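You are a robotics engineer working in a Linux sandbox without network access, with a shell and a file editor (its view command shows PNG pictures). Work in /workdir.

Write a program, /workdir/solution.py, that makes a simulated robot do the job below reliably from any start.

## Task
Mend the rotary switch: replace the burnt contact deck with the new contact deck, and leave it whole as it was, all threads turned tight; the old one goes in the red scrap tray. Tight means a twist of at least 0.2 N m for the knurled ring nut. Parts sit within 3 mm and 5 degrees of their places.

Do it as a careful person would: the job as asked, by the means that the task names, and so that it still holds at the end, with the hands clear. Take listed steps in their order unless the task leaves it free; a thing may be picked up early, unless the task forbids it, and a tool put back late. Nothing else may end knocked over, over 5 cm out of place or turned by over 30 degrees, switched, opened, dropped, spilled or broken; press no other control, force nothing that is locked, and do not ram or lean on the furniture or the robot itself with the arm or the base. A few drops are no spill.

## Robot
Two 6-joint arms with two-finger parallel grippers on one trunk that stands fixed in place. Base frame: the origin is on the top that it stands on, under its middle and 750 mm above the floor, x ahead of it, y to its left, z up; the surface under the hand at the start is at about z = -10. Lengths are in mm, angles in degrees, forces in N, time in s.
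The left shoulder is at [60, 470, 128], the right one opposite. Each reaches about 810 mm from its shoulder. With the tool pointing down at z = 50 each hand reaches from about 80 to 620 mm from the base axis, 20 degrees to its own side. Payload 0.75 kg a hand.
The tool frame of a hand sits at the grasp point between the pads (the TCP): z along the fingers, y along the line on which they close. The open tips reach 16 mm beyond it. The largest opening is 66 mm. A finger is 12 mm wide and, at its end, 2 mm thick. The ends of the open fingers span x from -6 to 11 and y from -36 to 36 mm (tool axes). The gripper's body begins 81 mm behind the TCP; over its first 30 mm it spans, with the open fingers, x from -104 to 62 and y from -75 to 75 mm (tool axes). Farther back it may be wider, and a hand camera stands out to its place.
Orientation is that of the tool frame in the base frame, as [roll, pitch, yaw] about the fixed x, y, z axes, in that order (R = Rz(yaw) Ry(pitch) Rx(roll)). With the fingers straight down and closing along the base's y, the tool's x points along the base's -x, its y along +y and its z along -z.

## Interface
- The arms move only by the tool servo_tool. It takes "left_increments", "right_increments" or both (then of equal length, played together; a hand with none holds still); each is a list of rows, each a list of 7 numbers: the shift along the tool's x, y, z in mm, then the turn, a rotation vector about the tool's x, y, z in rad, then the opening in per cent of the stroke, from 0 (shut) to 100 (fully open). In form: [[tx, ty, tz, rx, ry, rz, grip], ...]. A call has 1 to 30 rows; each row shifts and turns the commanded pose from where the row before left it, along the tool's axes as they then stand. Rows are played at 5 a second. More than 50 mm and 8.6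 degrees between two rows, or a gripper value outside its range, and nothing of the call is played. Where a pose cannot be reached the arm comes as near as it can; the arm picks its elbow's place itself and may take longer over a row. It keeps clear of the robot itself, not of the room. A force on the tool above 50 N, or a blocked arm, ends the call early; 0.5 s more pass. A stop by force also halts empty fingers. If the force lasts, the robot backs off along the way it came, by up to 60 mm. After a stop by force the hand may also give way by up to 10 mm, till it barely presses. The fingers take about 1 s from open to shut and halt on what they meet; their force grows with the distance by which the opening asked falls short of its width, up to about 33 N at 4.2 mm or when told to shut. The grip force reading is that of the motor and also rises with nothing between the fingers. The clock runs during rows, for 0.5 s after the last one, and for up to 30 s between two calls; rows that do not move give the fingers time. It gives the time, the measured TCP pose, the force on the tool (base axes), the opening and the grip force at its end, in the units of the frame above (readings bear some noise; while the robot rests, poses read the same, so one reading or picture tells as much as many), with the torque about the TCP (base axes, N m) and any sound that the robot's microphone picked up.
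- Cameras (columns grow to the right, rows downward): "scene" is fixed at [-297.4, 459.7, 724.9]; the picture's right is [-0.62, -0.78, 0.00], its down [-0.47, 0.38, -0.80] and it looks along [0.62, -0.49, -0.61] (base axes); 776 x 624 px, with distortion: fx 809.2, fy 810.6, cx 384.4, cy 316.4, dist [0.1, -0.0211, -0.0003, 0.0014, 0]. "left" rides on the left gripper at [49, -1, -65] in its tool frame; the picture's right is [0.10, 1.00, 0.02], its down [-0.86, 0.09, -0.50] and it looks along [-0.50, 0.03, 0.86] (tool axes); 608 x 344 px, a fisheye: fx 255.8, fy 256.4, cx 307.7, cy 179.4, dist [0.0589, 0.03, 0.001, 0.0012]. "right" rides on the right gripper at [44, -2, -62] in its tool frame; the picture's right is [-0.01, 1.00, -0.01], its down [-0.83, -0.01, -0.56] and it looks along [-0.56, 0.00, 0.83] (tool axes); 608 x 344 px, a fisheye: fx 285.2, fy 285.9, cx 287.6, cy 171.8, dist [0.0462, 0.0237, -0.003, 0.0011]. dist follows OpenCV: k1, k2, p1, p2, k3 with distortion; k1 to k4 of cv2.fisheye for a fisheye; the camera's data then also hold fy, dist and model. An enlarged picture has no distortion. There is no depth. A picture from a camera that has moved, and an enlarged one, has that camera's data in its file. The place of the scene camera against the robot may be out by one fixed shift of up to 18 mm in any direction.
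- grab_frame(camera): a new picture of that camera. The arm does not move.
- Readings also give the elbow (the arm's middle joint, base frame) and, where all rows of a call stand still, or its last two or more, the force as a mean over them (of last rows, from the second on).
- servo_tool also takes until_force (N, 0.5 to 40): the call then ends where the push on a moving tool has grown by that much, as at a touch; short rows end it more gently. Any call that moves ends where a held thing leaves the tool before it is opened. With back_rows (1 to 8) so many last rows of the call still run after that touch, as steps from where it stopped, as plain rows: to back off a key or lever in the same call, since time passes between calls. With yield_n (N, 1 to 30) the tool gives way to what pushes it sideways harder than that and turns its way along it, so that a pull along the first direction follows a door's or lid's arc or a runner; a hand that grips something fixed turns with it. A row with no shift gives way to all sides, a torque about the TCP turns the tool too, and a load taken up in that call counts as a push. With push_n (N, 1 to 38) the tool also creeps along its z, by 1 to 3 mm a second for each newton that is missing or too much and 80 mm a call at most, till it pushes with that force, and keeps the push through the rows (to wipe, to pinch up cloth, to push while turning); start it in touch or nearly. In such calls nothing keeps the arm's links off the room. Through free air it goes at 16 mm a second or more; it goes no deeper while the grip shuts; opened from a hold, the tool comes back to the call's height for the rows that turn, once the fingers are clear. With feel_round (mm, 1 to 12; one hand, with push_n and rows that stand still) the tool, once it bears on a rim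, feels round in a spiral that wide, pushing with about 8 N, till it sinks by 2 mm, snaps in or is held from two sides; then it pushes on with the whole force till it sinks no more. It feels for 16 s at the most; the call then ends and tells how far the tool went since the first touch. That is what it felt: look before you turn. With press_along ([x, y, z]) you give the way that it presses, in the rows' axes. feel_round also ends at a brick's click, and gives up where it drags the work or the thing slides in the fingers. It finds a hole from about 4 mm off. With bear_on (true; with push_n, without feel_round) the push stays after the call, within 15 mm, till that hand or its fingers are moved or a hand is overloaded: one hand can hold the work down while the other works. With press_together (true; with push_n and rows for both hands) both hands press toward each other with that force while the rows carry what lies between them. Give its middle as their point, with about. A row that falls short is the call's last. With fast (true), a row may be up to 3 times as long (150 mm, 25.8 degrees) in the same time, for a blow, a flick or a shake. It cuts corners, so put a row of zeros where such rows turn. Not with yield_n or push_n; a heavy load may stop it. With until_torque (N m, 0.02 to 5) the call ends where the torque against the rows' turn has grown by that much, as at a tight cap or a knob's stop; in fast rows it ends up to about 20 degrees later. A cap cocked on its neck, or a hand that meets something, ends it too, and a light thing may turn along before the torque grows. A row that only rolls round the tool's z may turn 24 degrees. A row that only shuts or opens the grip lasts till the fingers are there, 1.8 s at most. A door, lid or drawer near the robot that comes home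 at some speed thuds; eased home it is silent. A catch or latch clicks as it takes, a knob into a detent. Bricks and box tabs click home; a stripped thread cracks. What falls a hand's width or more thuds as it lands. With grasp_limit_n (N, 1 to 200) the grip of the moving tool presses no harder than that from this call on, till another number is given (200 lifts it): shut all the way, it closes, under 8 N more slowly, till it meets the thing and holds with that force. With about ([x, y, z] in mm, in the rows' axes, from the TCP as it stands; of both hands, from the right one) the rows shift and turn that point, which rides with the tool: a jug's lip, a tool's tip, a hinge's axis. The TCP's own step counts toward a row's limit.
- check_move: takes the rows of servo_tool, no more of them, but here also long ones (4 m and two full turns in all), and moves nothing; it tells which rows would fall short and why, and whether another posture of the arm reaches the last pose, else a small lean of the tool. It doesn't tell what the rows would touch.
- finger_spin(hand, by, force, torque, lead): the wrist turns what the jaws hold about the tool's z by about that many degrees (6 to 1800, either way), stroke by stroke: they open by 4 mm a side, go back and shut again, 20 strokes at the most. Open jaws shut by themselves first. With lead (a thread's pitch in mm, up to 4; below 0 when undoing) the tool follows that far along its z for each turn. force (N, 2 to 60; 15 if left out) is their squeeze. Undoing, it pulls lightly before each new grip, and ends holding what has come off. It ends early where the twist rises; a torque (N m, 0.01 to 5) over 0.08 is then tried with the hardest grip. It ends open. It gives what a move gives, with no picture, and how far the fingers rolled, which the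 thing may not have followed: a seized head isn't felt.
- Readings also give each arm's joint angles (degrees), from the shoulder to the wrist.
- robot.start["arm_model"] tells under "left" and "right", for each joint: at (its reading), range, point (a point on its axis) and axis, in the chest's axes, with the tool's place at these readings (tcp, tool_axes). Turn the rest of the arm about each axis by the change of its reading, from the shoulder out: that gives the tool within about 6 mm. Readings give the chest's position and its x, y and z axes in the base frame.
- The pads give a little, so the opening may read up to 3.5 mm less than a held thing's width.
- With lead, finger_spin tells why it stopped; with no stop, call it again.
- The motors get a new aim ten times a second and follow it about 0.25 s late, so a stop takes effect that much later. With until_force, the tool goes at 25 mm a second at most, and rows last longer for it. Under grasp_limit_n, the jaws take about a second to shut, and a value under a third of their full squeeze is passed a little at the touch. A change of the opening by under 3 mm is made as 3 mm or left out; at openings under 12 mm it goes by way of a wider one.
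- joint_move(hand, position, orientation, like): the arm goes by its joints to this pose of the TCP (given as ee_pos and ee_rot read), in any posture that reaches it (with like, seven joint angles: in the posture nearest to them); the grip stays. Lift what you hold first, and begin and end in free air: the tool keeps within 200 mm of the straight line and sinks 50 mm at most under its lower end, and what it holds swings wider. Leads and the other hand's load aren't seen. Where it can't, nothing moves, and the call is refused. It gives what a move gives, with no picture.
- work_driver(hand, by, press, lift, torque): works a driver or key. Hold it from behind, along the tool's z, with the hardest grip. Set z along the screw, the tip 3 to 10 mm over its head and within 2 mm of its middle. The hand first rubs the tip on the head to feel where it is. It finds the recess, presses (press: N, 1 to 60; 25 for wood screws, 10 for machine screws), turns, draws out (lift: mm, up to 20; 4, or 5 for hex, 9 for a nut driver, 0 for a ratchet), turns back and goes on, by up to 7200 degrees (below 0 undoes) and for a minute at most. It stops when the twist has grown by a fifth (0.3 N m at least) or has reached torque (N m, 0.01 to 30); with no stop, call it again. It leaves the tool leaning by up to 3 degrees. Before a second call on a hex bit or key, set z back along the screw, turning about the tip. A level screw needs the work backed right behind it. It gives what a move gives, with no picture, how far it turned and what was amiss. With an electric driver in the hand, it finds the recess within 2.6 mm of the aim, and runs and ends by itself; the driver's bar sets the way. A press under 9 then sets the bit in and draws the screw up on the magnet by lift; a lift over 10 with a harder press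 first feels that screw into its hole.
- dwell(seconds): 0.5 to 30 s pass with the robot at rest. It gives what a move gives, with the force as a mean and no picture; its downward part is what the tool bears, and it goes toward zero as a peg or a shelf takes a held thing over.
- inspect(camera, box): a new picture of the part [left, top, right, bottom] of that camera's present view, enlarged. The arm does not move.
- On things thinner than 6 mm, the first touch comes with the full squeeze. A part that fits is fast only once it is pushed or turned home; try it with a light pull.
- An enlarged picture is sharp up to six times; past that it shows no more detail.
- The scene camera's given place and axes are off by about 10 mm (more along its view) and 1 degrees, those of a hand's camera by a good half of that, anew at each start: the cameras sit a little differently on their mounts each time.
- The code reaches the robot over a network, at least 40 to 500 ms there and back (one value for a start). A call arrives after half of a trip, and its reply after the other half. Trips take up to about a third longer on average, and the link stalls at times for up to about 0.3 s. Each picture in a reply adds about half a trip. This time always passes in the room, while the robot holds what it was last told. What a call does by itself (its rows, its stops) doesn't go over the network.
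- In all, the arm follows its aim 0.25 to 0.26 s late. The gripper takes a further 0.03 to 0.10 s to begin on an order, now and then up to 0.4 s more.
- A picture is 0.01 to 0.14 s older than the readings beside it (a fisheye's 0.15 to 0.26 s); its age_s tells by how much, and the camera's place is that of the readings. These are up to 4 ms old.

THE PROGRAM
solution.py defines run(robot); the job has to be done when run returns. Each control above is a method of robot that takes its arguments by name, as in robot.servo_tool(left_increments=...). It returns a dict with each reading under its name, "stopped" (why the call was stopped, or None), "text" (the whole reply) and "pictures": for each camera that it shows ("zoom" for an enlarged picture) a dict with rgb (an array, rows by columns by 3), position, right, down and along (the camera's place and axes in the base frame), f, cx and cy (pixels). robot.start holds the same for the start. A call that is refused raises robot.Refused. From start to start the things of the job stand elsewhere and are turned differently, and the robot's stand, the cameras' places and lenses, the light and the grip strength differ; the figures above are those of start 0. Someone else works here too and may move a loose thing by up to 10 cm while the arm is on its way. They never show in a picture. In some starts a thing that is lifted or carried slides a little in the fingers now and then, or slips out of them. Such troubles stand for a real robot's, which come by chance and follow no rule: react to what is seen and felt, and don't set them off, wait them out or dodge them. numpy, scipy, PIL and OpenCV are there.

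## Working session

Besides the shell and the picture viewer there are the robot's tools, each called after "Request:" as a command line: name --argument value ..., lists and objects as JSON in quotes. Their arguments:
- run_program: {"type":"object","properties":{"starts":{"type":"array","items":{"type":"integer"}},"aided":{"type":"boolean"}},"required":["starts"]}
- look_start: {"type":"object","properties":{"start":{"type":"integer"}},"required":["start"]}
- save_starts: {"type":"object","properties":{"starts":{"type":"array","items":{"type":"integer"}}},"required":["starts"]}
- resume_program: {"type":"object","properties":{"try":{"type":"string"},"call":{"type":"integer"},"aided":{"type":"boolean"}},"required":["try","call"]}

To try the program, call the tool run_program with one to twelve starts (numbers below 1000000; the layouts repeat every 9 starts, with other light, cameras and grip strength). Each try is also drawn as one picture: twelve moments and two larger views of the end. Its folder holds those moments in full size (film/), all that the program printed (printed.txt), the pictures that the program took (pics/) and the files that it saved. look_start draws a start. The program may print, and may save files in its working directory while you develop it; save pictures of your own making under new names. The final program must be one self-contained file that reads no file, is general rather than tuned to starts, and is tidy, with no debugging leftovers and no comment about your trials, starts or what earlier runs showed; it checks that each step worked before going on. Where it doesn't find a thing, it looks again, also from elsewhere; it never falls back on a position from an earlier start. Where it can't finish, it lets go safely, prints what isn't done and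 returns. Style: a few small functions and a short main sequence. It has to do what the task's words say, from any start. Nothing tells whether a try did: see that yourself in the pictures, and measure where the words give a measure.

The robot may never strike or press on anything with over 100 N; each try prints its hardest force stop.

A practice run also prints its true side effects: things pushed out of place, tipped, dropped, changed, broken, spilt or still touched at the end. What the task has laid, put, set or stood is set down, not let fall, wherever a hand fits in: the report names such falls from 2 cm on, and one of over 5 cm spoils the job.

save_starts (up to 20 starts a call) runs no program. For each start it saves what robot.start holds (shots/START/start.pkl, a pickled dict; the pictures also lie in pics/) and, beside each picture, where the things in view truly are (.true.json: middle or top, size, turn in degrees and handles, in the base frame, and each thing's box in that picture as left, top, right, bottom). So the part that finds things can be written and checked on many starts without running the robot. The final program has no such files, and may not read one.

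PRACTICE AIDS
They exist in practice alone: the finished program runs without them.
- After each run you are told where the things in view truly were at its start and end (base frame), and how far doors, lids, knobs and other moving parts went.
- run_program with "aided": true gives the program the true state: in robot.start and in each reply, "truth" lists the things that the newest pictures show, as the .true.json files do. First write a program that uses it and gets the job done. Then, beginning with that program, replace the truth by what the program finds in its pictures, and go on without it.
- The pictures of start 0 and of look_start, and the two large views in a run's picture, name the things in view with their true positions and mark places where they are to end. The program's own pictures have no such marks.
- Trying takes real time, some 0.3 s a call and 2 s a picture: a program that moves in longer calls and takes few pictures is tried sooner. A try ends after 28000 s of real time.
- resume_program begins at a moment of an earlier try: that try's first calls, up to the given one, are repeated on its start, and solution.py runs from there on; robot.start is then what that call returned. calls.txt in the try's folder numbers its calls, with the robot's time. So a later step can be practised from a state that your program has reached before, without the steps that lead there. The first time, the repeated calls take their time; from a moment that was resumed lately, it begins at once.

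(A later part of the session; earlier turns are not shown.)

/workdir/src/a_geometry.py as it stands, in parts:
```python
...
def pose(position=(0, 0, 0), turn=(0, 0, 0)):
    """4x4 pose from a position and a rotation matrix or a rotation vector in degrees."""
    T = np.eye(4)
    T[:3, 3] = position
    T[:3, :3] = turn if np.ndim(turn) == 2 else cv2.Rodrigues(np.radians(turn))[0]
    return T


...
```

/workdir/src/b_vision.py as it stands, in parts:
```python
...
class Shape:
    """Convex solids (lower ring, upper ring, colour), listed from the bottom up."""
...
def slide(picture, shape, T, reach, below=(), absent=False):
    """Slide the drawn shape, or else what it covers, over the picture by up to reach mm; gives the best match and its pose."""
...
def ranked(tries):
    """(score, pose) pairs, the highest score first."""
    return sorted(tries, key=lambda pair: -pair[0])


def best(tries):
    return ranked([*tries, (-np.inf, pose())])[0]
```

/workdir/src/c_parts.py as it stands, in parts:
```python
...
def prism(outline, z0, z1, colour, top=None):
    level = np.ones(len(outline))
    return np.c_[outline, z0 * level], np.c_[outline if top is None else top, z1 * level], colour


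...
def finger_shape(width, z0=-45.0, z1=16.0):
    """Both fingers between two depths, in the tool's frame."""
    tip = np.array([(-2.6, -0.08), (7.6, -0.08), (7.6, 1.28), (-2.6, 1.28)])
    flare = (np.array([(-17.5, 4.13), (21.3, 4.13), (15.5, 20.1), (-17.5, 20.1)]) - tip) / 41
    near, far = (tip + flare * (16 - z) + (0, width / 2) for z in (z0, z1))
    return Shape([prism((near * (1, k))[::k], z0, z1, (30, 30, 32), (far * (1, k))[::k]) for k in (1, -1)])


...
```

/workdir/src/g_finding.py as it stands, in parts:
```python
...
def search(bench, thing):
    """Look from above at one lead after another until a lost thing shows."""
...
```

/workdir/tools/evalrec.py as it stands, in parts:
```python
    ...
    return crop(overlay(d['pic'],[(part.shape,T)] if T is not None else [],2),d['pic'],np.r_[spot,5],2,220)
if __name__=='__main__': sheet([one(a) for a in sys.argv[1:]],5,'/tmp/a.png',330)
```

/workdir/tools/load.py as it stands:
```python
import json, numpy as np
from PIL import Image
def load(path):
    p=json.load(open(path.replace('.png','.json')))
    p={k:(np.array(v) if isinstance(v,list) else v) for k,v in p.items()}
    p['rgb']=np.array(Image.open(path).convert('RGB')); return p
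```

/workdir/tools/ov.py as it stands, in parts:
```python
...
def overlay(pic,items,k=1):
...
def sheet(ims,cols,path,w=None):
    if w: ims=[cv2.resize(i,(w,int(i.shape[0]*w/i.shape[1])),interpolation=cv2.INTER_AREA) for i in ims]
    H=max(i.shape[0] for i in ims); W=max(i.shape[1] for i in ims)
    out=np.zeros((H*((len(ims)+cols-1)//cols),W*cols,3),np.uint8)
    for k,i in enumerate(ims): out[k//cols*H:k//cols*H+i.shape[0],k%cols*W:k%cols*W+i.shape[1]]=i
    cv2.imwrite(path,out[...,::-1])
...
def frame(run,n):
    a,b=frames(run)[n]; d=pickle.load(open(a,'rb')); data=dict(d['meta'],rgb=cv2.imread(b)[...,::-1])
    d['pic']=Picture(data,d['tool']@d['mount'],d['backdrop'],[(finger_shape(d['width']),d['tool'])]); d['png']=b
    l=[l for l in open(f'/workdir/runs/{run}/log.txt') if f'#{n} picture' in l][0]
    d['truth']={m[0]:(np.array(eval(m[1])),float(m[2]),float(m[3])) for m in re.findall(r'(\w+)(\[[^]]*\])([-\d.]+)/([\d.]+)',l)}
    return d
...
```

```bash
cd /workdir && cat src/h_handling.py src/i_job.py
```

```text
from g_finding import *


# ---------------------------------------------------------------- choosing grasps and places

LEANS = (0, 20, 45, 62, 90, 118, 135, 160, 180, -20, -45, -62, -90, -118, -135, -160)
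Grasp = namedtuple("Grasp", "cost arm pose")  # the tool's pose is given in the part's frame


def cheapest(grasps):
    return min(grasps, key=lambda grasp: grasp.cost)


def fitting_grasp(bench, arm, part, place):
    """The best grasp with which this arm could take a part from this place and fit it."""
    grasps = []
    for yaw in part.yaws:
        roll = abs(arm.roll_at(bench.switch @ part.grasp(yaw)))
        for T in (spin(turn) @ part.grasp(yaw) for turn in range(0, 360, max(part.period, 30))):
            cost = bench.strain(arm, place @ T, part, place) + max(0, roll - 168) + roll / 400 + max(0, tilt_of(place) - 8)
            grasps.append(Grasp(cost, arm, T))
    return cheapest(grasps)


def rest_for(part, grasp):
    """The most upright way to lie in which a part can be set down out of this grasp."""
    return min(part.rests, key=lambda rest: max(tilt_of(rest @ grasp @ DOWN), 68))


def shifting_grasp(bench, part, place):
    """The best grasp of either arm, from any side, for moving a part from this place and getting it more upright."""
    grasps = [fitting_grasp(bench, arm, part, place) for arm in bench.arms]
    pinch = (0, 0, part.core) - 3 * place[2, :3]
    for yaw in range(0, 360, 30 if part is bench.nut else 90):
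        for lean in (0, 180) if part in bench.stack else LEANS:
            T = hanging(pinch, yaw, lean) @ inv(TIP)
            if tilt_of(place @ T @ DOWN) < 52:
                rest = rest_for(part, T)
                cost = 1 + tilt_of(rest) / 15 + sum((tilt_of(P @ T @ DOWN) / 50) ** 2 for P in (place, rest))
                grasps += [Grasp(cost + bench.strain(arm, place @ T, part, place), arm, T) for arm in bench.arms]
    return cheapest(grasps)


def roomy_spots(bench, part, arms):
    """Spots on the bare table, the best first: clear of other things, near the switch and in reach of just these arms."""
    free = bench.bare.copy()
    free[cells(bench.obstacles(part))] = False
    merit = np.minimum(distances(free), 72) - 0.03 * norm(GRID - bench.switch[:3, 3], axis=-1) - np.maximum(0, 150 - GRID[..., 0])
    for arm in bench.arms:
        stretch = norm((GRID - arm.shoulder)[..., :2], axis=-1)
        merit -= np.interp(stretch, *(((0, 290, 380, 530, 1000), (600, 0, 0, 10, 950)) if arm in arms else ((560, 620), (8, 0))))
    return GRID[::3, ::3].reshape(-1, 3)[np.argsort(-merit[::3, ::3], axis=None)]


def free_spot(bench, arm, taker):
    """A pose on the bare table where the arm can set its load down, and from which the taker can go on with it."""
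    part, grasp = arm.load, inv(arm.grip)
    x, _, z = (rest_for(part, grasp) @ grasp)[2, :3]
    turn = hanging((0, 0, 0), 0, np.clip(np.degrees(np.arctan2(x, -z)), -45, 45)) @ arm.grip
    lying = part.shape.grounded(pose(turn=turn[:3, :3]) @ pose(-part.shape.middle))

    def cost(T):
        next_grasp = fitting_grasp(bench, taker, part, T) if tilt_of(T) < 8 else shifting_grasp(bench, part, T)
        return bench.strain(arm, T @ grasp, part, T) + next_grasp.cost + abs(wrap(heading(T @ grasp) - heading(arm.tool))) / 150

    spots = roomy_spots(bench, part, (arm, taker))
    places = [(rank, pose(spots[rank ** 2]) @ spin(yaw) @ lying) for rank in range(14) for yaw in range(0, 360, 15)]
    return min(places, key=lambda pair: 0.15 * pair[0] + cost(pair[1]))[1]


# ---------------------------------------------------------------- picking up and putting down

def check_hold(bench, arm):
    """Look how the held part lies between the fingers."""
    part, picture = arm.load, arm.look()
    picture.fingers = [(finger_shape(arm.width, -45, apply(arm.grip, part.shape.corners)[:, 2].min()), arm.tool)]
    axes = np.abs(arm.grip[:3, :3].T)
    doubt = np.r_[axes @ (3, 1, 3), axes @ ((0.7, 1, 0.01) if part is bench.nut else (1, 2, 1.5))]
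    guesses = [arm.tool @ shift(x, 0, z) @ arm.grip for x in (0, -3, 3) for z in (0, -2, 3, 6)]
    below = bench.scene(part)
    share, T = best(fit(picture, part.shape, T, doubt, below) for T in guesses)
    log('  held', part.name, share, 'moved', twist(inv(arm.tool @ arm.grip) @ T), 'in tool', (inv(arm.tool) @ T)[:3, 3], 'w', arm.width)
    if share > 0.35:
        arm.grip = inv(arm.tool) @ T


def bite(part, grip):
    """How far a part reaches in between the fingers."""
    return TIP[2, 3] - apply(grip, part.outline)[:, 2].min()


def hover(bench, part, grasp):
    """Bring the open hand just short of a grasp, looking until the part is seen to lie still before it."""
    arm, depth = grasp.arm, bite(part, inv(grasp.pose))
    retire(bench, bench.other(arm))
    arm.open_to(span_of(part, inv(grasp.pose)) + 2 * GAPE)
    travel(bench, arm, part.place @ grasp.pose @ shift(z=-depth - 36))
    for _ in range(5):
        look_at(bench, arm, part)
        if bench.strain(arm, part.place @ grasp.pose, part, part.place) > grasp.cost + 8:
            raise Setback(f"the {part.name} calls for another grasp")
        short = part.place @ grasp.pose @ shift(z=-depth - 13)
        if norm(twist(inv(arm.tool) @ short)) < 7:
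            return arm.reach(short @ shift(z=5), 1.5)
        travel(bench, arm, short)
        arm.reach(short, 3)
    raise Setback(f"the hand doesn't get over the {part.name}")


def close_on(bench, part, grasp):
    """Lower the fingers round a part, by feel where they come near what it lies on, and grip it."""
    arm, goal, span = grasp.arm, part.place @ grasp.pose, span_of(part, inv(grasp.pose))
    gap = apply(goal @ TIP, [(-5, 0, 0), (5, 0, 0)])[:, 2].min() - apply(part.place, part.outline)[:, 2].min()
    by_feel = 10 if grasp.cost > 1.5 else 2.5 if gap < 2.5 else 0
    arm.open_to(span + GAPE)
    arm.reach(shift(z=by_feel) @ goal, 1.2)
    if by_feel:
        arm.creep(goal[2, 3] - (3 if gap < 1 and part not in bench.stack else -0.5), 3)
    arm.open_to(0)
    log('  gripped', arm.width, span, twist(inv(arm.tool) @ goal))
    if not arm.spans(span):
        raise Setback(f"the fingers missed the {part.name}")
    x, _, z = (inv(arm.tool) @ goal)[:3, 3]
    arm.load, arm.grip, arm.span, part.place = part, shift(x, 0, z) @ inv(grasp.pose), span, None


def pick(bench, part, grasp):
    """Grip a part, on the table or on the spindle, lift it clear and see how it is held."""
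    arm = grasp.arm
    log('pick', arm.side, part.name, heading(grasp.pose), tilt_of(grasp.pose @ DOWN), grasp.cost, twist(part.place))
    if grasp.cost > 40:
        raise Trouble(f"no hand can get at the {part.name}")
    hover(bench, part, grasp)
    close_on(bench, part, grasp)
    if part in bench.stack:
        draw_off(bench, arm, part)
    else:
        arm.glide(shift(z=20) @ arm.tool)
    check_hold(bench, arm)


def draw_off(bench, arm, part):
    """Pull the gripped part straight up until it is off the spindle."""
    if not arm.creep(arm.tool[2, 3] + 8, 32 if part is bench.knob else 15):
        arm.glide(arm.tool, free=False)
        let_go(arm)
        raise Setback(f"the {part.name} doesn't come off")
    arm.rise(bench.knob.entry - apply(bench.stack.pop(part), part.outline)[:, 2].min())


def let_go(arm):
    """Open the fingers and draw them back."""
    part, arm.load = arm.load, None
    part.place = arm.tool @ arm.grip
    arm.open_to(arm.span + GAPE)
    arm.glide(shift(z=26 + bite(part, arm.grip)) @ arm.tool, free=False)


def put_down(bench, arm, T):
    """Lower the held part at T until it touches, and let go."""
    log('put_down', arm.side, arm.load.name, twist(T), tilt_of(T))
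    travel(bench, arm, shift(z=26) @ T @ inv(arm.grip))
    check_hold(bench, arm)
    arm.reach(shift(z=16) @ T @ inv(arm.grip), 4)
    arm.creep((T @ inv(arm.grip))[2, 3] - 14, 4)
    log('  touched at', twist(inv(T) @ arm.tool @ arm.grip))
    if (arm.tool @ arm.grip - T)[2, 3] > 11:
        bench.bare &= norm(GRID - T[:3, 3], axis=-1) > 30
        raise Setback(f"something lies under the {arm.load.name}")
    let_go(arm)


def set_aside(bench, arm, taker):
    put_down(bench, arm, free_spot(bench, arm, taker))


def make_ready(bench, arm, part):
    """A grasp with which the arm can fit a part. While it lies awkwardly or out of reach, either arm shifts it first."""
    import devtools; devtools.misplace(bench, part)  # DEV
    for _ in range(4):
        fitting, shifting = fitting_grasp(bench, arm, part, part.place), shifting_grasp(bench, part, part.place)
        if fitting.cost < shifting.cost + 2.5:
            return fitting
        pick(bench, part, shifting)
        set_aside(bench, shifting.arm, arm)
    raise Setback(f"the {part.name} doesn't come to lie right")
from h_handling import *


# ---------------------------------------------------------------- work on the spindle

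THREAD = 6.0  # how far above its seat the nut leaves the thread


def is_seated(bench, part, depth, slack):
    """Whether the part is seen to sit straight on the spindle, less than slack mm over this depth."""
    if part in bench.stack:
        find_on_spindle(bench, part)
    if part not in bench.stack or bench.stack[part][2, 3] > depth + slack or norm(twist(bench.stack[part])[3:]) > 4.5:
        return False
    bench.stack[part] = shift(z=depth)
    return True


def sink(bench, arm, aim, depth):
    """Lower the held part, wiggling it towards the aim where it meets a rim; tells whether it got down to this depth."""
    for wiggles_left in (3, 2, 1, 0):
        arm.creep(depth + inv(arm.grip)[2, 3] - 6, 6)
        x, y, z = (inv(bench.switch) @ arm.tool @ arm.grip)[:3, 3]
        log('  down', twist(inv(bench.switch) @ arm.tool @ arm.grip), depth, arm.force)
        if z < depth + 3 or np.hypot(x, y) > 3.5:
            return np.hypot(x, y) <= 3.5
        if wiggles_left:
            arm.wiggle(bench.switch[:3, :2] @ (aim - (x, y)) * 1.8)
    return False


def lower_onto(bench, arm, depth):
    """Feel the held part down the spindle to this depth, trying round about the axis where it doesn't go."""
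    part = arm.load
    travel(bench, arm, bench.switch @ shift(z=bench.knob.entry + 14) @ inv(arm.grip))
    for attempt in range(5):
        aside = spin(137.5 * attempt)[:2, 0] * 0.9 * np.sqrt(attempt)
        for height in sorted({bench.knob.entry if attempt == 0 else part.entry, part.entry})[::-1]:
            check_hold(bench, arm)
            arm.reach(bench.switch @ shift(*aside, height + 4) @ inv(arm.grip), 0.8)
        log('  try', attempt, aside, twist(inv(bench.switch) @ arm.tool @ arm.grip))
        if sink(bench, arm, aside, depth):
            return
        arm.glide(shift(z=part.entry + 9 - (arm.tool @ arm.grip)[2, 3]) @ arm.tool, free=False)
    raise Setback(f"the {part.name} doesn't go onto the spindle")


def grip_nut(bench, roll, aside=0.0):
    """Take a new grip on the nut, with the wrist's last joint at this angle."""
    arm, span = bench.worker, span_of(bench.nut, pose())
    arm.open_to(span + GAPE)
    arm.roll(roll - arm.roll_at(arm.command))
    arm.reach(hanging(apply(bench.switch, (0, 0, bench.nut.seat + 19)), yaw_of(arm.tool @ DOWN)) @ shift(x=-aside), 1.2)
    arm.open_to(0)
    if not arm.spans(span):
        raise Setback("the fingers missed the ring nut")


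def unscrew(bench):
    for _ in range(8):
        grip_nut(bench, -155)
        bench.worker.roll(310)
        log('  stroke', bench.worker.torque, bench.worker.width, (inv(bench.switch) @ bench.worker.tool)[:3, 3])
    bench.worker.open_to(bench.worker.width + GAPE)
    find_on_spindle(bench, bench.nut)


def nip_up(bench, running):
    """Turn the nut on in small steps; tells whether its twist got well over the 0.2 N m that is asked."""
    arm = bench.worker
    for aim in (0.36, 0.32, 0.28, 0.25):
        grip_nut(bench, 15, 2)
        twists = []
        while len(twists) < 10:
            arm.roll(-3)
            twists.append(arm.torque - running)
            log('     ramp', arm.torque)
            if twists[-1] > aim:
                log('  tight', arm.torque, running, aim)
                return True
        if max(twists) < 0.1:
            break
    return False


def tighten(bench):
    """Run the nut down until its twist rises over what the wrist's friction reads as; tells whether it came tight."""
    arm, running, tight = bench.worker, [0.06], False
    for _ in range(13):
        grip_nut(bench, 155)
        if arm.roll(-310, 12, until_torque=0.2):
            running.append(arm.torque)
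            log('  stroke', arm.torque, arm.width, (inv(bench.switch) @ arm.tool)[:3, 3])
        elif nip_up(bench, np.median(running)):
            tight = True
            break
    arm.open_to(arm.width + GAPE)
    return tight


# ---------------------------------------------------------------- the steps of the job

def take_off(bench, part):
    arm = bench.worker
    locate(bench, part)
    if part is bench.nut and part in bench.stack:
        view_switch(bench, 90)
        unscrew(bench)
    if part in bench.stack:
        pick(bench, part, fitting_grasp(bench, arm, part, part.place))
        set_aside(bench, arm, arm)
    clear_away(bench, part)


def clear_away(bench, part):
    """See that a part which has fallen doesn't stay on or beside the switch."""
    locate(bench, part)
    if norm((part.place - bench.switch)[:2, 3]) < 85:
        grasp = shifting_grasp(bench, part, part.place)
        pick(bench, part, grasp)
        set_aside(bench, grasp.arm, bench.worker)


def in_tray(bench, part):
    x, y, z = np.abs(apply(inv(bench.tray.place) @ part.place, part.shape.middle))
    return x < 45 and y < 30 and z < 30


def scrap(bench, part):
    tray = bench.tray
    locate(bench, tray)
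    locate(bench, part)
    if in_tray(bench, part):
        return
    arm = min(bench.arms, key=lambda arm: norm(tray.place[:3, 3] - arm.shoulder))
    pick(bench, part, make_ready(bench, arm, part))
    over = min((hanging((0, 0, 0), yaw) for yaw in (90, 270)), key=lambda T: abs(arm.roll_at(tray.place @ T)))
    travel(bench, arm, tray.place @ over @ shift(-25, 0, -170))
    look_at(bench, arm, tray)
    put_down(bench, arm, shift(*tray.place[:2, 3], 4) @ spin(yaw_of(tray.place @ over @ arm.grip)))
    travel(bench, arm, tray.place @ over @ shift(0, 0, -150))
    look_at(bench, arm, tray)
    look_at(bench, arm, part)
    if not in_tray(bench, part):
        raise Setback(f"the {part.name} is not in the tray")


def put_on(bench, part, slack=2.6):
    arm, depth = bench.worker, part.seat + THREAD * (part is bench.nut)
    locate(bench, part)
    if is_seated(bench, part, depth, slack):
        return
    clear_away(bench, part)
    grasp = make_ready(bench, arm, part)
    yaw, was = min(part.yaws, key=lambda yaw: abs(wrap(yaw - heading(grasp.pose)))), part.place
    view_switch(bench, yaw)
    pick(bench, part, grasp)
    if bite(part, arm.grip) < bite(part, inv(grasp.pose)) - 4:
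        put_down(bench, arm, was)
        raise Setback(f"the {part.name} has slid in the fingers")
    arm.grip = arm.grip @ spin(heading(grasp.pose) - yaw)
    lower_onto(bench, arm, depth + 4 * (part is bench.knob))
    if part is bench.knob:
        arm.creep(0, 32)
        log('  pushed', twist(inv(bench.switch) @ arm.tool @ arm.grip), depth, arm.force)
        arm.glide(arm.tool, free=False)
    bench.stack[part] = shift(z=depth)
    let_go(arm)
    if not is_seated(bench, part, depth, slack):
        raise Setback(f"the {part.name} is not seated")


def screw_on(bench, nut):
    put_on(bench, nut, slack=THREAD)
    if not (tighten(bench) and is_seated(bench, nut, nut.seat, 4)):
        take_off(bench, nut)
        raise Setback("the ring nut doesn't come tight on its seat")


def recover(bench):
    """Get the hands clear and empty after a setback, and note what they have lost."""
    for arm in bench.arms:
        arm.note(arm.robot.dwell(seconds=1))
        if arm.load and (arm.load in bench.stack or not arm.spans(arm.span)):
            log('LOST', arm.load.name, twist(arm.tool))
            arm.load.lost_at, arm.load = arm.tool[:3, 3] * (1, 1, 0), None
        if not arm.load:
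            arm.open_to(arm.width + GAPE)
        arm.rise(max(0, 150 - arm.tool[2, 3]))
    for arm in bench.arms:
        if arm.load:
            set_aside(bench, arm, arm)


def stand_down(bench):
    """Set down whatever the hands still hold, and take them out of the way."""
    recover(bench)
    for arm in bench.arms:
        retire(bench, arm)


def persist(bench, step, *parts):
    """Do a step; after a setback, take it up again from how things then stand."""
    reason = None
    for _ in range(10):
        try:
            log('STEP', step.__name__, *[part.name for part in parts])
            import devtools; devtools.save(bench)  # DEV
            if reason:
                recover(bench)
            return step(bench, *parts)
        except Setback as setback:
            log('SETBACK', setback)
            reason = setback
    raise Trouble(reason)


def run(robot):
    import devtools; robot = devtools.Log(robot)  # DEV
    bench = Bench(robot)
    devtools.STATE['bench'] = bench  # DEV
    steps = [(take_off, bench.knob), (take_off, bench.nut), (take_off, bench.plate), (scrap, bench.burnt),
             (put_on, bench.deck), (put_on, bench.plate), (screw_on, bench.nut), (put_on, bench.knob)]
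    try:
        persist(bench, survey)
        while steps:
            persist(bench, *steps[0])
            del steps[0]
    except Trouble as trouble:
        print(f"Stopped: {trouble}. Not done:", ", ".join(f"{step.__name__} {part.name}" for step, part in steps))
    try:
        persist(bench, stand_down)
    except Trouble as trouble:
        print(f"The hands are not clear: {trouble}")
```

```bash
cd /workdir && cat tools/ov.py; cat tools/ed.py; for d in runs/029* runs/03*; do echo -n "$d: "; grep -a '^mount' $d/log.txt | tr '\n' ' '; echo; done
```

```text
import sys; sys.path[:0]=['/workdir/src','/workdir/tools']
from d_search import *
from load import load
import pickle,glob,time
np.set_printoptions(precision=2,suppress=True,linewidth=200)
def overlay(pic,items,k=1):
    im=cv2.resize(pic.soft.astype(np.uint8),None,fx=k,fy=k,interpolation=cv2.INTER_CUBIC)
    for i,(sh,T) in enumerate(items):
        e,al,px,n,st=visible_edges(pic,sh,T,items[:i],items[i+1:])
        if not len(e): continue
        o,c=seek_steps(pic,px,n,st,3)
        for p,oo,cc in zip(px,o,c):
            cv2.circle(im,tuple(np.round(((p+.5)*k-.5)*16).astype(int).tolist()),14,(0,255,0) if abs(oo)<1.3 and cc>.3 else (255,0,255),-1,shift=4)
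    return im
def sheet(ims,cols,path,w=None):
    if w: ims=[cv2.resize(i,(w,int(i.shape[0]*w/i.shape[1])),interpolation=cv2.INTER_AREA) for i in ims]
    H=max(i.shape[0] for i in ims); W=max(i.shape[1] for i in ims)
    out=np.zeros((H*((len(ims)+cols-1)//cols),W*cols,3),np.uint8)
    for k,i in enumerate(ims): out[k//cols*H:k//cols*H+i.shape[0],k%cols*W:k%cols*W+i.shape[1]]=i
    cv2.imwrite(path,out[...,::-1])
from i_job import *
import re
def frames(run):
    pk=sorted(glob.glob(f'/workdir/runs/{run}/[0-9]*.pkl')); pn=sorted([f for f in glob.glob(f'/workdir/runs/{run}/pics/*.png') if '/000_' not in f and 'scene' not in f],key=lambda f:int(f.split('/')[-1].split('_')[0]))
    return {int(a[-8:-4]):(a,b) for a,b in zip(pk,pn[-len(pk):])}
def frame(run,n):
    a,b=frames(run)[n]; d=pickle.load(open(a,'rb')); data=dict(d['meta'],rgb=cv2.imread(b)[...,::-1])
    d['pic']=Picture(data,d['tool']@d['mount'],d['backdrop'],[(finger_shape(d['width']),d['tool'])]); d['png']=b
    l=[l for l in open(f'/workdir/runs/{run}/log.txt') if f'#{n} picture' in l][0]
    d['truth']={m[0]:(np.array(eval(m[1])),float(m[2]),float(m[3])) for m in re.findall(r'(\w+)(\[[^]]*\])([-\d.]+)/([\d.]+)',l)}
    return d
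class FakeRobot: start=pickle.load(open('/workdir/shots/0/start.pkl','rb'))
def bench_of(d):
    b=Bench(FakeRobot); b.resize(d['s']); b.switch=d['S']; by={t.name:t for t in b.things}
    b.stack={by[n]:shift(z=by[n].seat) for n in d['stack']}
    for n,P in d['places'].items(): by[n].place=P
    b.by=by; return b
def crop(im,pic,P,k,r):
    c=((pic.project(np.array(P,float))+.5)*k).astype(int); im=np.pad(im,((r,r),(r,r),(0,0))); return im[c[1]:c[1]+2*r,c[0]:c[0]+2*r]
def edit(p,*pairs):
    p='/workdir/src/'+p.replace('.py','')+'.py'; s=open(p).read()
    for a,b in pairs:
        assert s.count(a)==1,(p,a,s.count(a))
        s=s.replace(a,b)
    open(p,'w').write(s)
def redef(p,name,text):
    import re
    p='/workdir/src/'+p.replace('.py','')+'.py'; s=open(p).read()
    m=re.search(r'^( *)(def|class) '+name+r'\b.*\n(?:(?:\1 +.*)?\n)*',s,re.M); assert m,name
    tail=m.group(0)[len(m.group(0).rstrip('\n')):]
    open(p,'w').write(s[:m.start()]+(text.strip('\n')+tail if text.strip() else '')+s[m.end():])
runs/029_start27: mount 0.97 [-0.28 -2.78 -5.53] mount 0.91 [ 5.4  -3.03 -1.49] 
runs/029_start28: mount 0.74 [-1.12  2.84  6.33] mount 0.75 [-0.96 -7.12 -1.91] 
runs/029_start29: mount 0.98 [ 0.34  3.48 10.27] mount 1.0 [-0.07 -8.43 11.  ] 
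runs/029_start30: mount 0.76 [-2.37  0.62  5.31] mount 0.92 [4.95 9.2  6.26] 
runs/029_start31: mount 0.97 [ 1.57 -1.57 -0.6 ] mount 1.0 [-0.17 -3.72  1.18] 
runs/029_start32: mount 0.98 [-0.18 -0.43  3.48] mount 0.69 [ 3.42 -4.16 -3.15] 
runs/029_start33: mount 0.74 [-13.64   5.89   7.12] mount 0.89 [-3.05  3.01  5.51] 
runs/029_start34: mount 0.97 [0.61 0.03 4.51] mount 0.84 [-9.46 -4.53 11.57] 
runs/029_start35: mount 0.99 [ 5.16 -0.46 -7.81] mount 0.74 [-5.62 -1.83 -3.06] 
runs/029_start36: mount 0.92 [ 1.29 -1.56  1.1 ] mount 0.89 [-8.64  7.42  2.08] 
runs/029_start37: mount 1.0 [ 1.51 -2.13 -9.17] mount 0.93 [-4.01 -7.32  2.76] 
runs/029_start38: mount 0.99 [ 4.81 -5.43 -2.16] mount 1.0 [-0.44  0.77  4.08] 
runs/030_start39: mount 0.88 [-4.22  4.53 -4.89] mount 0.78 [ 2.27 -0.15 -4.18] 
runs/030_start40: mount 0.99 [ 3.81 -0.62 -5.06] mount 1.0 [-2.65 -1.08 -1.48] 
runs/030_start41: mount 0.98 [-0.28 -2.71 -0.31] mount 0.74 [ 3.34  0.8  -7.07] 
runs/030_start42: mount 0.87 [-8.16  3.97 -2.2 ] mount 0.91 [-0.4   7.13 -1.68] 
runs/031_start39: mount 0.88 [-4.22  4.54 -4.89] mount 0.74 [ 2.25 -0.12 -4.09] 
runs/031_start40: mount 0.98 [ 3.79 -0.62 -5.  ] mount 1.0 [-2.65 -1.08 -1.49] 
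runs/031_start43: mount 1.0 [ 3.62  1.7  -7.54] mount 0.78 [ 1.53 -0.15  7.54] 
runs/031_start44: mount 0.97 [-0.83  2.01  0.58] mount 1.0 [ 4.79 -1.45 -0.31] 
runs/032_start45: mount 0.76 [-8.05  7.61  4.51] mount 0.9 [1.77 0.85 2.34] 
runs/032_start46: mount 0.98 [-2.24 -2.27 -3.94] mount 0.92 [-2.55 -3.09 -0.21] 
runs/032_start47: mount 1.0 [-4.17  0.32  9.94] mount 1.0 [ 3.76 -9.6  -5.94] 
runs/032_start48: mount 0.98 [-2.55 -3.3   3.62] mount 0.92 [ 5.65 -7.18  6.02] 
runs/032_start49: mount 0.74 [-4.66  3.96  0.04] mount 0.99 [-0.8  -3.65 -1.03] 
runs/032_start50: mount 0.98 [0.02 7.71 5.02] mount 0.69 [-4.5  -0.47  5.12] 
runs/033_start46: 
runs/034_start49: 
runs/035_start46: 
runs/036_start49: 
runs/037_start51: mount 0.93 [-6.83  6.63 -3.73] mount 0.85 [-0.27 -5.29  0.88] 
runs/037_start52: mount 1.0 [  1.83   0.64 -11.64] mount 0.74 [-4.44  3.49  3.25] 
runs/037_start53: mount 0.98 [ 5.92 -1.72 -4.69] mount 0.66 [ 2.27  1.81 -0.52] 
runs/037_start54: mount 0.94 [ 2.48  1.61 -0.28] mount 0.96 [-8.62  3.88  1.38] 
runs/038_start52: mount 1.0 [  1.81   0.63 -11.59] mount 0.74 [-4.44  3.49  3.24] 
runs/038_start53: mount 0.99 [ 5.91 -1.72 -4.71] mount 0.65 [ 2.27  1.82 -0.53] 
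runs/038_start55: mount 1.0 [ 1.92 -0.83 -3.87] mount 0.73 [-5.66  3.82  2.66] 
runs/038_start56: mount 0.91 [-4.91  0.46  4.57] mount 0.99 [-6.21 -0.36  8.6 ] 
runs/038_start57: mount 1.0 [ 11.34  -7.29 -17.72] mount 0.45 [-9.48 -0.54 -6.79] 
runs/038_start58: mount 0.84 [-0.69  1.44 -0.56] mount 0.87 [-8.42 -0.5   2.07] 
```

```bash
cd /workdir && cat > tools/calib.py <<'EOF'
from ov import *
def cases():
    seen=set(); out=[]
    for d in sorted(glob.glob('/workdir/runs/0[23]*_start*')):
        run=d.split('/')[-1]; k=run.split('start')[1]
        if int(run[:3])<27 or k in seen: continue
        try: L=open(d+'/log.txt').read().split('\n')
        except: continue
        idx=[i for i,l in enumerate(L) if l.startswith('mount')]
        if len(idx)<2: continue
        seen.add(k)
        for i in idx[:2]:
            n=int(re.search(r'#(\d+) picture',L[i-1])[1]); out.append((run,n,float(L[i].split()[1])))
    return out
def old(d):
    picture=d['pic']; tips,knuckles=finger_shape(d['width'],-14),finger_shape(d['width'],-45,-14)
    fits=[]
    for depth in range(-15,16,5):
        T=pose(picture.place[:3,2]*depth)@d['tool']
        picture.fingers=[(knuckles,T)]
        _,T=slide(picture,tips,T,15)
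        for reaches in ((16,10),(6,4,3)):
            picture.fingers=[(knuckles,T)]
            share,T=fit(picture,tips,T,(10,10,10,.003,.003,.003),reaches=reaches)
        fits.append((share,T))
    return best(fits)
def show(d,T,text):
    pic=d['pic']; pic.fingers=[(finger_shape(d['width'],-45,-14),T)]
    im=overlay(pic,[(finger_shape(d['width'],-14),T)]); cv2.putText(im,text,(10,30),0,1,(255,255,0),2); return im
if __name__=='__main__':
    C=cases(); print(len(C)); ims=[]
    for run,n,s in sorted(C,key=lambda c:c[2])[:12]:
        d=frame(run,n); sh,T=old(d); ims.append(show(d,T,f'{run} {n} {sh:.2f}')); print(d['pic'].size)
    sheet(ims,3,'/tmp/a.png',640)
EOF
cd tools && python calib.py
```

```text
68
[608 608]
[608 608]
[608 608]
[608 608]
[608 608]
[608 608]
[608 608]
[608 608]
[608 608]
[608 608]
[608 608]
[608 608]
```

View /tmp/a.png

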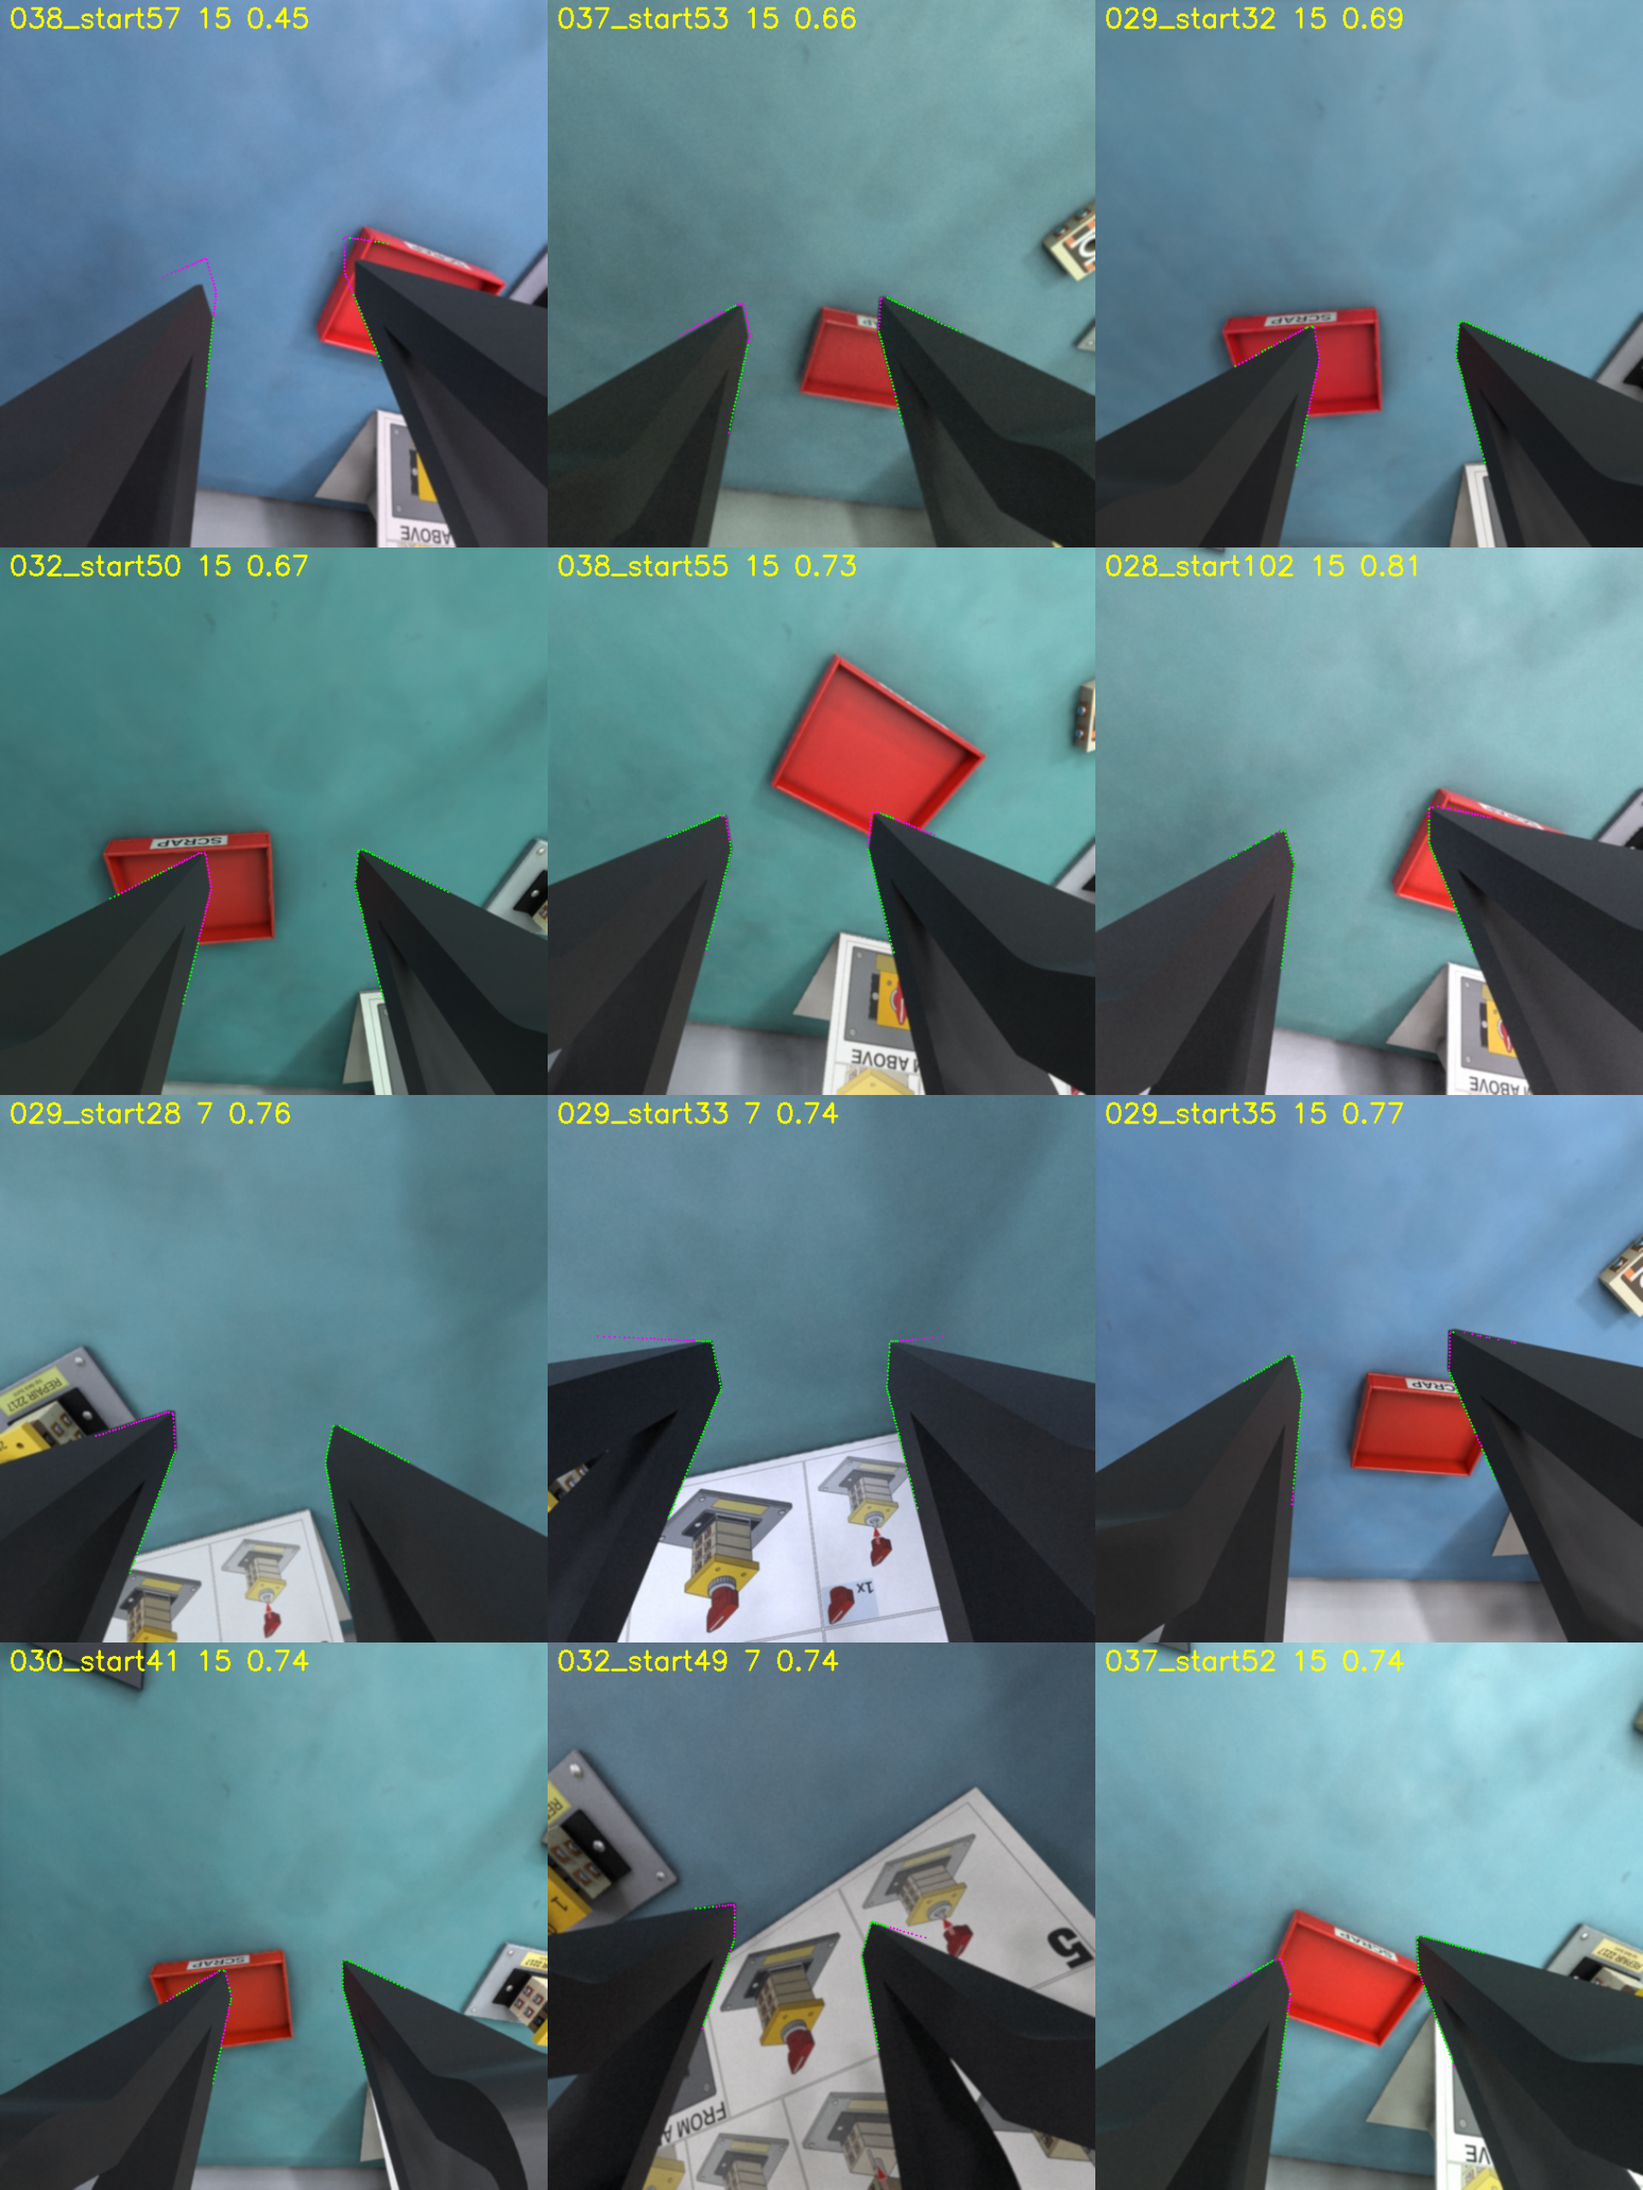

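```bash
cd /workdir/tools && cat > calib2.py <<'EOF'
from calib import *
from scipy.optimize import least_squares
def fshape(p,width,z0=-45.,z1=16.):
    tip=np.array([(-2.6,-0.08),(7.6,-0.08),(7.6+p[0],1.28+p[1]),(-2.6+p[2],1.28+p[1])])
    flare=(np.array([(-17.5+p[3],4.13),(21.3+p[4],4.13),(15.5+p[5],20.1),(-17.5+p[6],20.1)])-tip)/41
    near,far=(tip+flare*(16-z)+(0,width/2) for z in (z0,z1))
    return Shape([prism((near*(1,k))[::k],z0,z1,(30,30,32),(far*(1,k))[::k]) for k in (1,-1)])
def prep(d):
    pic=d['pic']; lvl=pic.backdrop.max()
    pic.soft=np.minimum(pic.soft.max(axis=-1,keepdims=True)/lvl,1).astype(np.float32)*pic.backdrop.astype(np.float32)
def new(d,p,deep=range(-24,25,6)):
    picture=d['pic']; tips,knuckles=fshape(p,d['width'],-14),fshape(p,d['width'],-45,-14)
    fits=[]
    for depth in deep:
        T=pose(picture.place[:3,2]*depth)@d['tool']
        picture.fingers=[(knuckles,T)]
        _,T=slide(picture,tips,T,20)
        for reaches in ((16,10),(6,4,3)):
            picture.fingers=[(knuckles,T)]
            share,T=fit(picture,tips,T,(10,10,10,.003,.003,.003),reaches=reaches)
        fits.append((share,T))
    return ranked(fits)
def show2(d,p,T,text):
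    pic=d['pic']; pic.fingers=[(fshape(p,d['width'],-45,-14),T)]
    im=overlay(pic,[(fshape(p,d['width'],-14),T)]); cv2.putText(im,text,(10,30),0,1,(255,255,0),2); return im
if __name__=='__main__':
    p=np.zeros(7); R=[]
    for run,n,s in cases():
        d=frame(run,n); _,T0=old(d); prep(d); f=new(d,p); sh,T=f[0]
        dm=(inv(T)@d['pic'].place-inv(T0)@d['pic'].place)[:3,3]
        R.append((sh,run,n,d,T)); print(run,n,s,round(sh,2),sum(norm((t-T)[:3,3])<.5 for _,t in f),dm,(inv(T)@d['pic'].place)[:3,3])
    R.sort(key=lambda r:r[0])
    sheet([show2(d,p,T,f'{run} {n} {sh:.2f}') for sh,run,n,d,T in R[:6]],3,'/tmp/a.png',600)
    pickle.dump([(run,n,T) for sh,run,n,d,T in R],open('/tmp/cal.pkl','wb'))
EOF
time python calib2.py
```

```text
028_start100 7 0.99 0.99 7 [-0.  0.  0.] [ 50.29 -12.21 -73.25]
028_start100 15 0.99 0.97 7 [-0.02 -0.01  0.2 ] [ 53.01  10.15 -68.62]
028_start102 7 0.87 0.87 8 [-0.09  0.01  0.25] [ 39.4    1.66 -66.55]
028_start102 15 0.74 0.98 6 [-0.17 -0.06  0.61] [ 42.33   1.26 -57.68]
029_start27 7 0.97 0.97 7 [-0.14 -0.03  0.3 ] [ 50.43  -6.33 -67.93]
029_start27 15 0.91 0.99 7 [-0.01  0.01  0.12] [ 58.05  -1.62 -66.23]
029_start28 7 0.74 0.73 5 [-0.1   0.    0.41] [ 45.65   0.71 -57.4 ]
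029_start28 15 0.75 0.89 8 [-0.06 -0.02 -0.1 ] [ 50.75  -8.15 -67.75]
029_start29 7 0.98 0.94 6 [-0.13  0.05  0.39] [ 48.53  -3.16 -57.74]
029_start29 15 1.0 1.0 6 [-0.03 -0.02  0.1 ] [ 50.21   1.2  -52.47]
029_start30 7 0.76 0.77 7 [-0.08  0.03  0.42] [ 47.29  -3.66 -59.18]
029_start30 15 0.92 1.0 7 [-9.06 -3.98 14.51] [ 59.01   8.29 -60.7 ]
029_start31 7 0.97 0.8 6 [-0.65  0.1   1.39] [ 49.28  -7.2  -64.76]
029_start31 15 1.0 1.0 8 [-0.17 -0.08  0.37] [ 50.54  -1.09 -65.72]
029_start32 7 0.98 0.99 6 [-0.12 -0.    0.25] [ 54.45  -9.24 -63.66]
029_start32 15 0.69 1.0 7 [ 0.   -0.01  0.16] [ 54.07   0.89 -65.99]
029_start33 7 0.74 0.69 5 [-0.05 -0.02  0.43] [ 30.15   7.88 -55.83]
029_start33 15 0.89 0.95 7 [-0.1   0.04  0.22] [ 48.02   1.13 -60.92]
029_start34 7 0.97 0.98 8 [-0.11 -0.03  0.12] [ 54.78   0.22 -62.3 ]
029_start34 15 0.84 0.89 5 [-0.06 -0.02  0.25] [ 37.71   4.94 -54.87]
029_start35 7 0.99 0.99 7 [-0.18 -0.06  0.53] [ 55.95   2.58 -73.8 ]
029_start35 15 0.74 0.81 9 [-0.05 -0.03  0.07] [ 45.9   -2.48 -65.85]
029_start36 7 0.92 0.85 7 [-0.21 -0.06  0.56] [ 47.45   0.85 -61.51]
029_start36 15 0.89 0.91 8 [ 0.03 -0.01  0.06] [ 44.47  16.08 -64.85]
029_start37 7 1.0 1.0 7 [-0.05  0.02  0.28] [ 48.64  -6.4  -75.62]
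029_start37 15 0.93 0.98 6 [-0.17  0.03  0.57] [ 43.04  -7.13 -59.33]
029_start38 7 0.99 0.99 8 [-0.02  0.02  0.14] [ 52.56 -10.39 -65.94]
029_start38 15 1.0 1.0 7 [-0.08 -0.02  0.24] [ 48.05   2.89 -61.18]
030_start39 7 0.88 0.87 7 [-0.06  0.02  0.18] [ 40.58   3.94 -68.83]
030_start39 15 0.78 0.91 8 [-0.19 -0.07  0.14] [ 52.7    4.94 -67.73]
030_start40 7 0.99 0.98 8 [-0.2   0.01  0.5 ] [ 51.26   1.45 -67.62]
030_start40 15 1.0 1.0 8 [-0.01 -0.01  0.01] [ 50.91  -3.08 -69.38]
030_start41 7 0.98 0.96 8 [-0.37  0.01  0.8 ] [ 55.54  -6.87 -67.87]
030_start41 15 0.74 0.99 8 [-0.09 -0.01  0.32] [ 58.1    7.81 -71.04]
030_start42 7 0.87 0.86 8 [-0.24  0.01  0.4 ] [ 40.89  -3.38 -70.26]
030_start42 15 0.91 0.98 8 [-0.19 -0.04  0.55] [ 53.29  12.33 -65.61]
031_start43 7 1.0 1.0 7 [-0.01  0.03  0.13] [ 49.45  -7.89 -71.01]
031_start43 15 0.78 0.96 6 [-0.17 -0.08  0.71] [ 51.57   8.1  -55.55]
031_start44 7 0.97 0.92 7 [-0.25 -0.12  0.45] [ 46.98   6.14 -63.2 ]
031_start44 15 1.0 0.99 7 [-0.12 -0.04  0.3 ] [ 55.8    3.73 -63.02]
032_start45 7 0.76 0.79 3 [-0.04 -0.05  0.22] [ 41.38  11.05 -60.  ]
032_start45 15 0.9 0.98 7 [-0.04 -0.01  0.04] [ 52.19   0.97 -61.69]
032_start46 7 0.98 0.98 7 [ 0.03 -0.   -0.1 ] [ 44.58  -0.47 -71.82]
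032_start46 15 0.92 0.99 7 [-0.03 -0.01  0.13] [ 51.3   -3.09 -66.31]
032_start47 7 1.0 1.0 4 [-0.15  0.02  0.64] [ 44.85   0.96 -54.59]
032_start47 15 1.0 1.0 7 [-0.02 -0.    0.05] [ 53.2   -2.14 -70.3 ]
032_start48 7 0.98 0.98 7 [-0.14  0.05  0.58] [ 46.05  -9.58 -59.44]
032_start48 15 0.92 0.99 6 [-4.71 -0.75  8.27] [ 52.59  -9.08 -59.1 ]
032_start49 7 0.74 0.7 6 [-0.28  0.06  0.76] [ 40.03  -4.78 -65.9 ]
032_start49 15 0.99 0.99 8 [-0.   -0.    0.05] [ 48.75   2.2  -63.8 ]
032_start50 7 0.98 0.82 6 [-0.36 -0.14  0.58] [ 52.84   4.78 -63.06]
032_start50 15 0.69 0.99 8 [-0.29  0.06  0.72] [ 53.12   2.64 -62.79]
037_start51 7 0.93 0.92 7 [-0.09 -0.03  0.3 ] [ 44.46   8.63 -70.56]
037_start51 15 0.85 0.99 7 [-0.21  0.07  0.7 ] [ 49.    -4.36 -67.18]
037_start52 7 1.0 1.0 7 [-0.03 -0.    0.15] [ 47.16  -5.69 -75.29]
037_start52 15 0.74 0.9 8 [-0.26 -0.07  1.06] [ 47.12   5.34 -62.42]
037_start53 7 0.98 0.98 7 [-0.27  0.03  0.51] [ 58.9   -5.33 -68.75]
037_start53 15 0.66 0.67 7 [-0.08 -0.05  0.24] [ 54.76   3.56 -68.74]
037_start54 7 0.94 0.91 7 [-0.14 -0.02  0.27] [ 48.58  -1.46 -62.44]
037_start54 15 0.96 0.98 7 [ 0.05 -0.01  0.24] [ 43.6    7.6  -64.06]
038_start55 7 1.0 1.0 8 [-0.06  0.02  0.25] [ 52.63  -5.69 -70.94]
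038_start55 15 0.73 0.79 8 [-0.12  0.03  0.99] [ 45.78   2.06 -60.48]
038_start56 7 0.91 1.0 7 [-0.09  0.03  0.45] [ 46.33  -3.59 -58.02]
038_start56 15 0.99 0.99 7 [-0.03 -0.02  0.12] [ 47.81   6.16 -55.96]
038_start57 7 1.0 1.0 5 [-0.01  0.    0.03] [ 53.02  -9.77 -74.69]
038_start57 15 0.45 0.99 7 [ 0.66 -0.11 12.87] [ 45.23   1.06 -58.37]
038_start58 7 0.84 0.76 7 [-0.44 -0.04  1.03] [ 49.97  -0.01 -67.1 ]
038_start58 15 0.87 0.9 7 [-0.09 -0.06  0.27] [ 41.62   7.96 -63.08]
real	0m22.354s
user	0m22.255s
sys	0m0.252s
```

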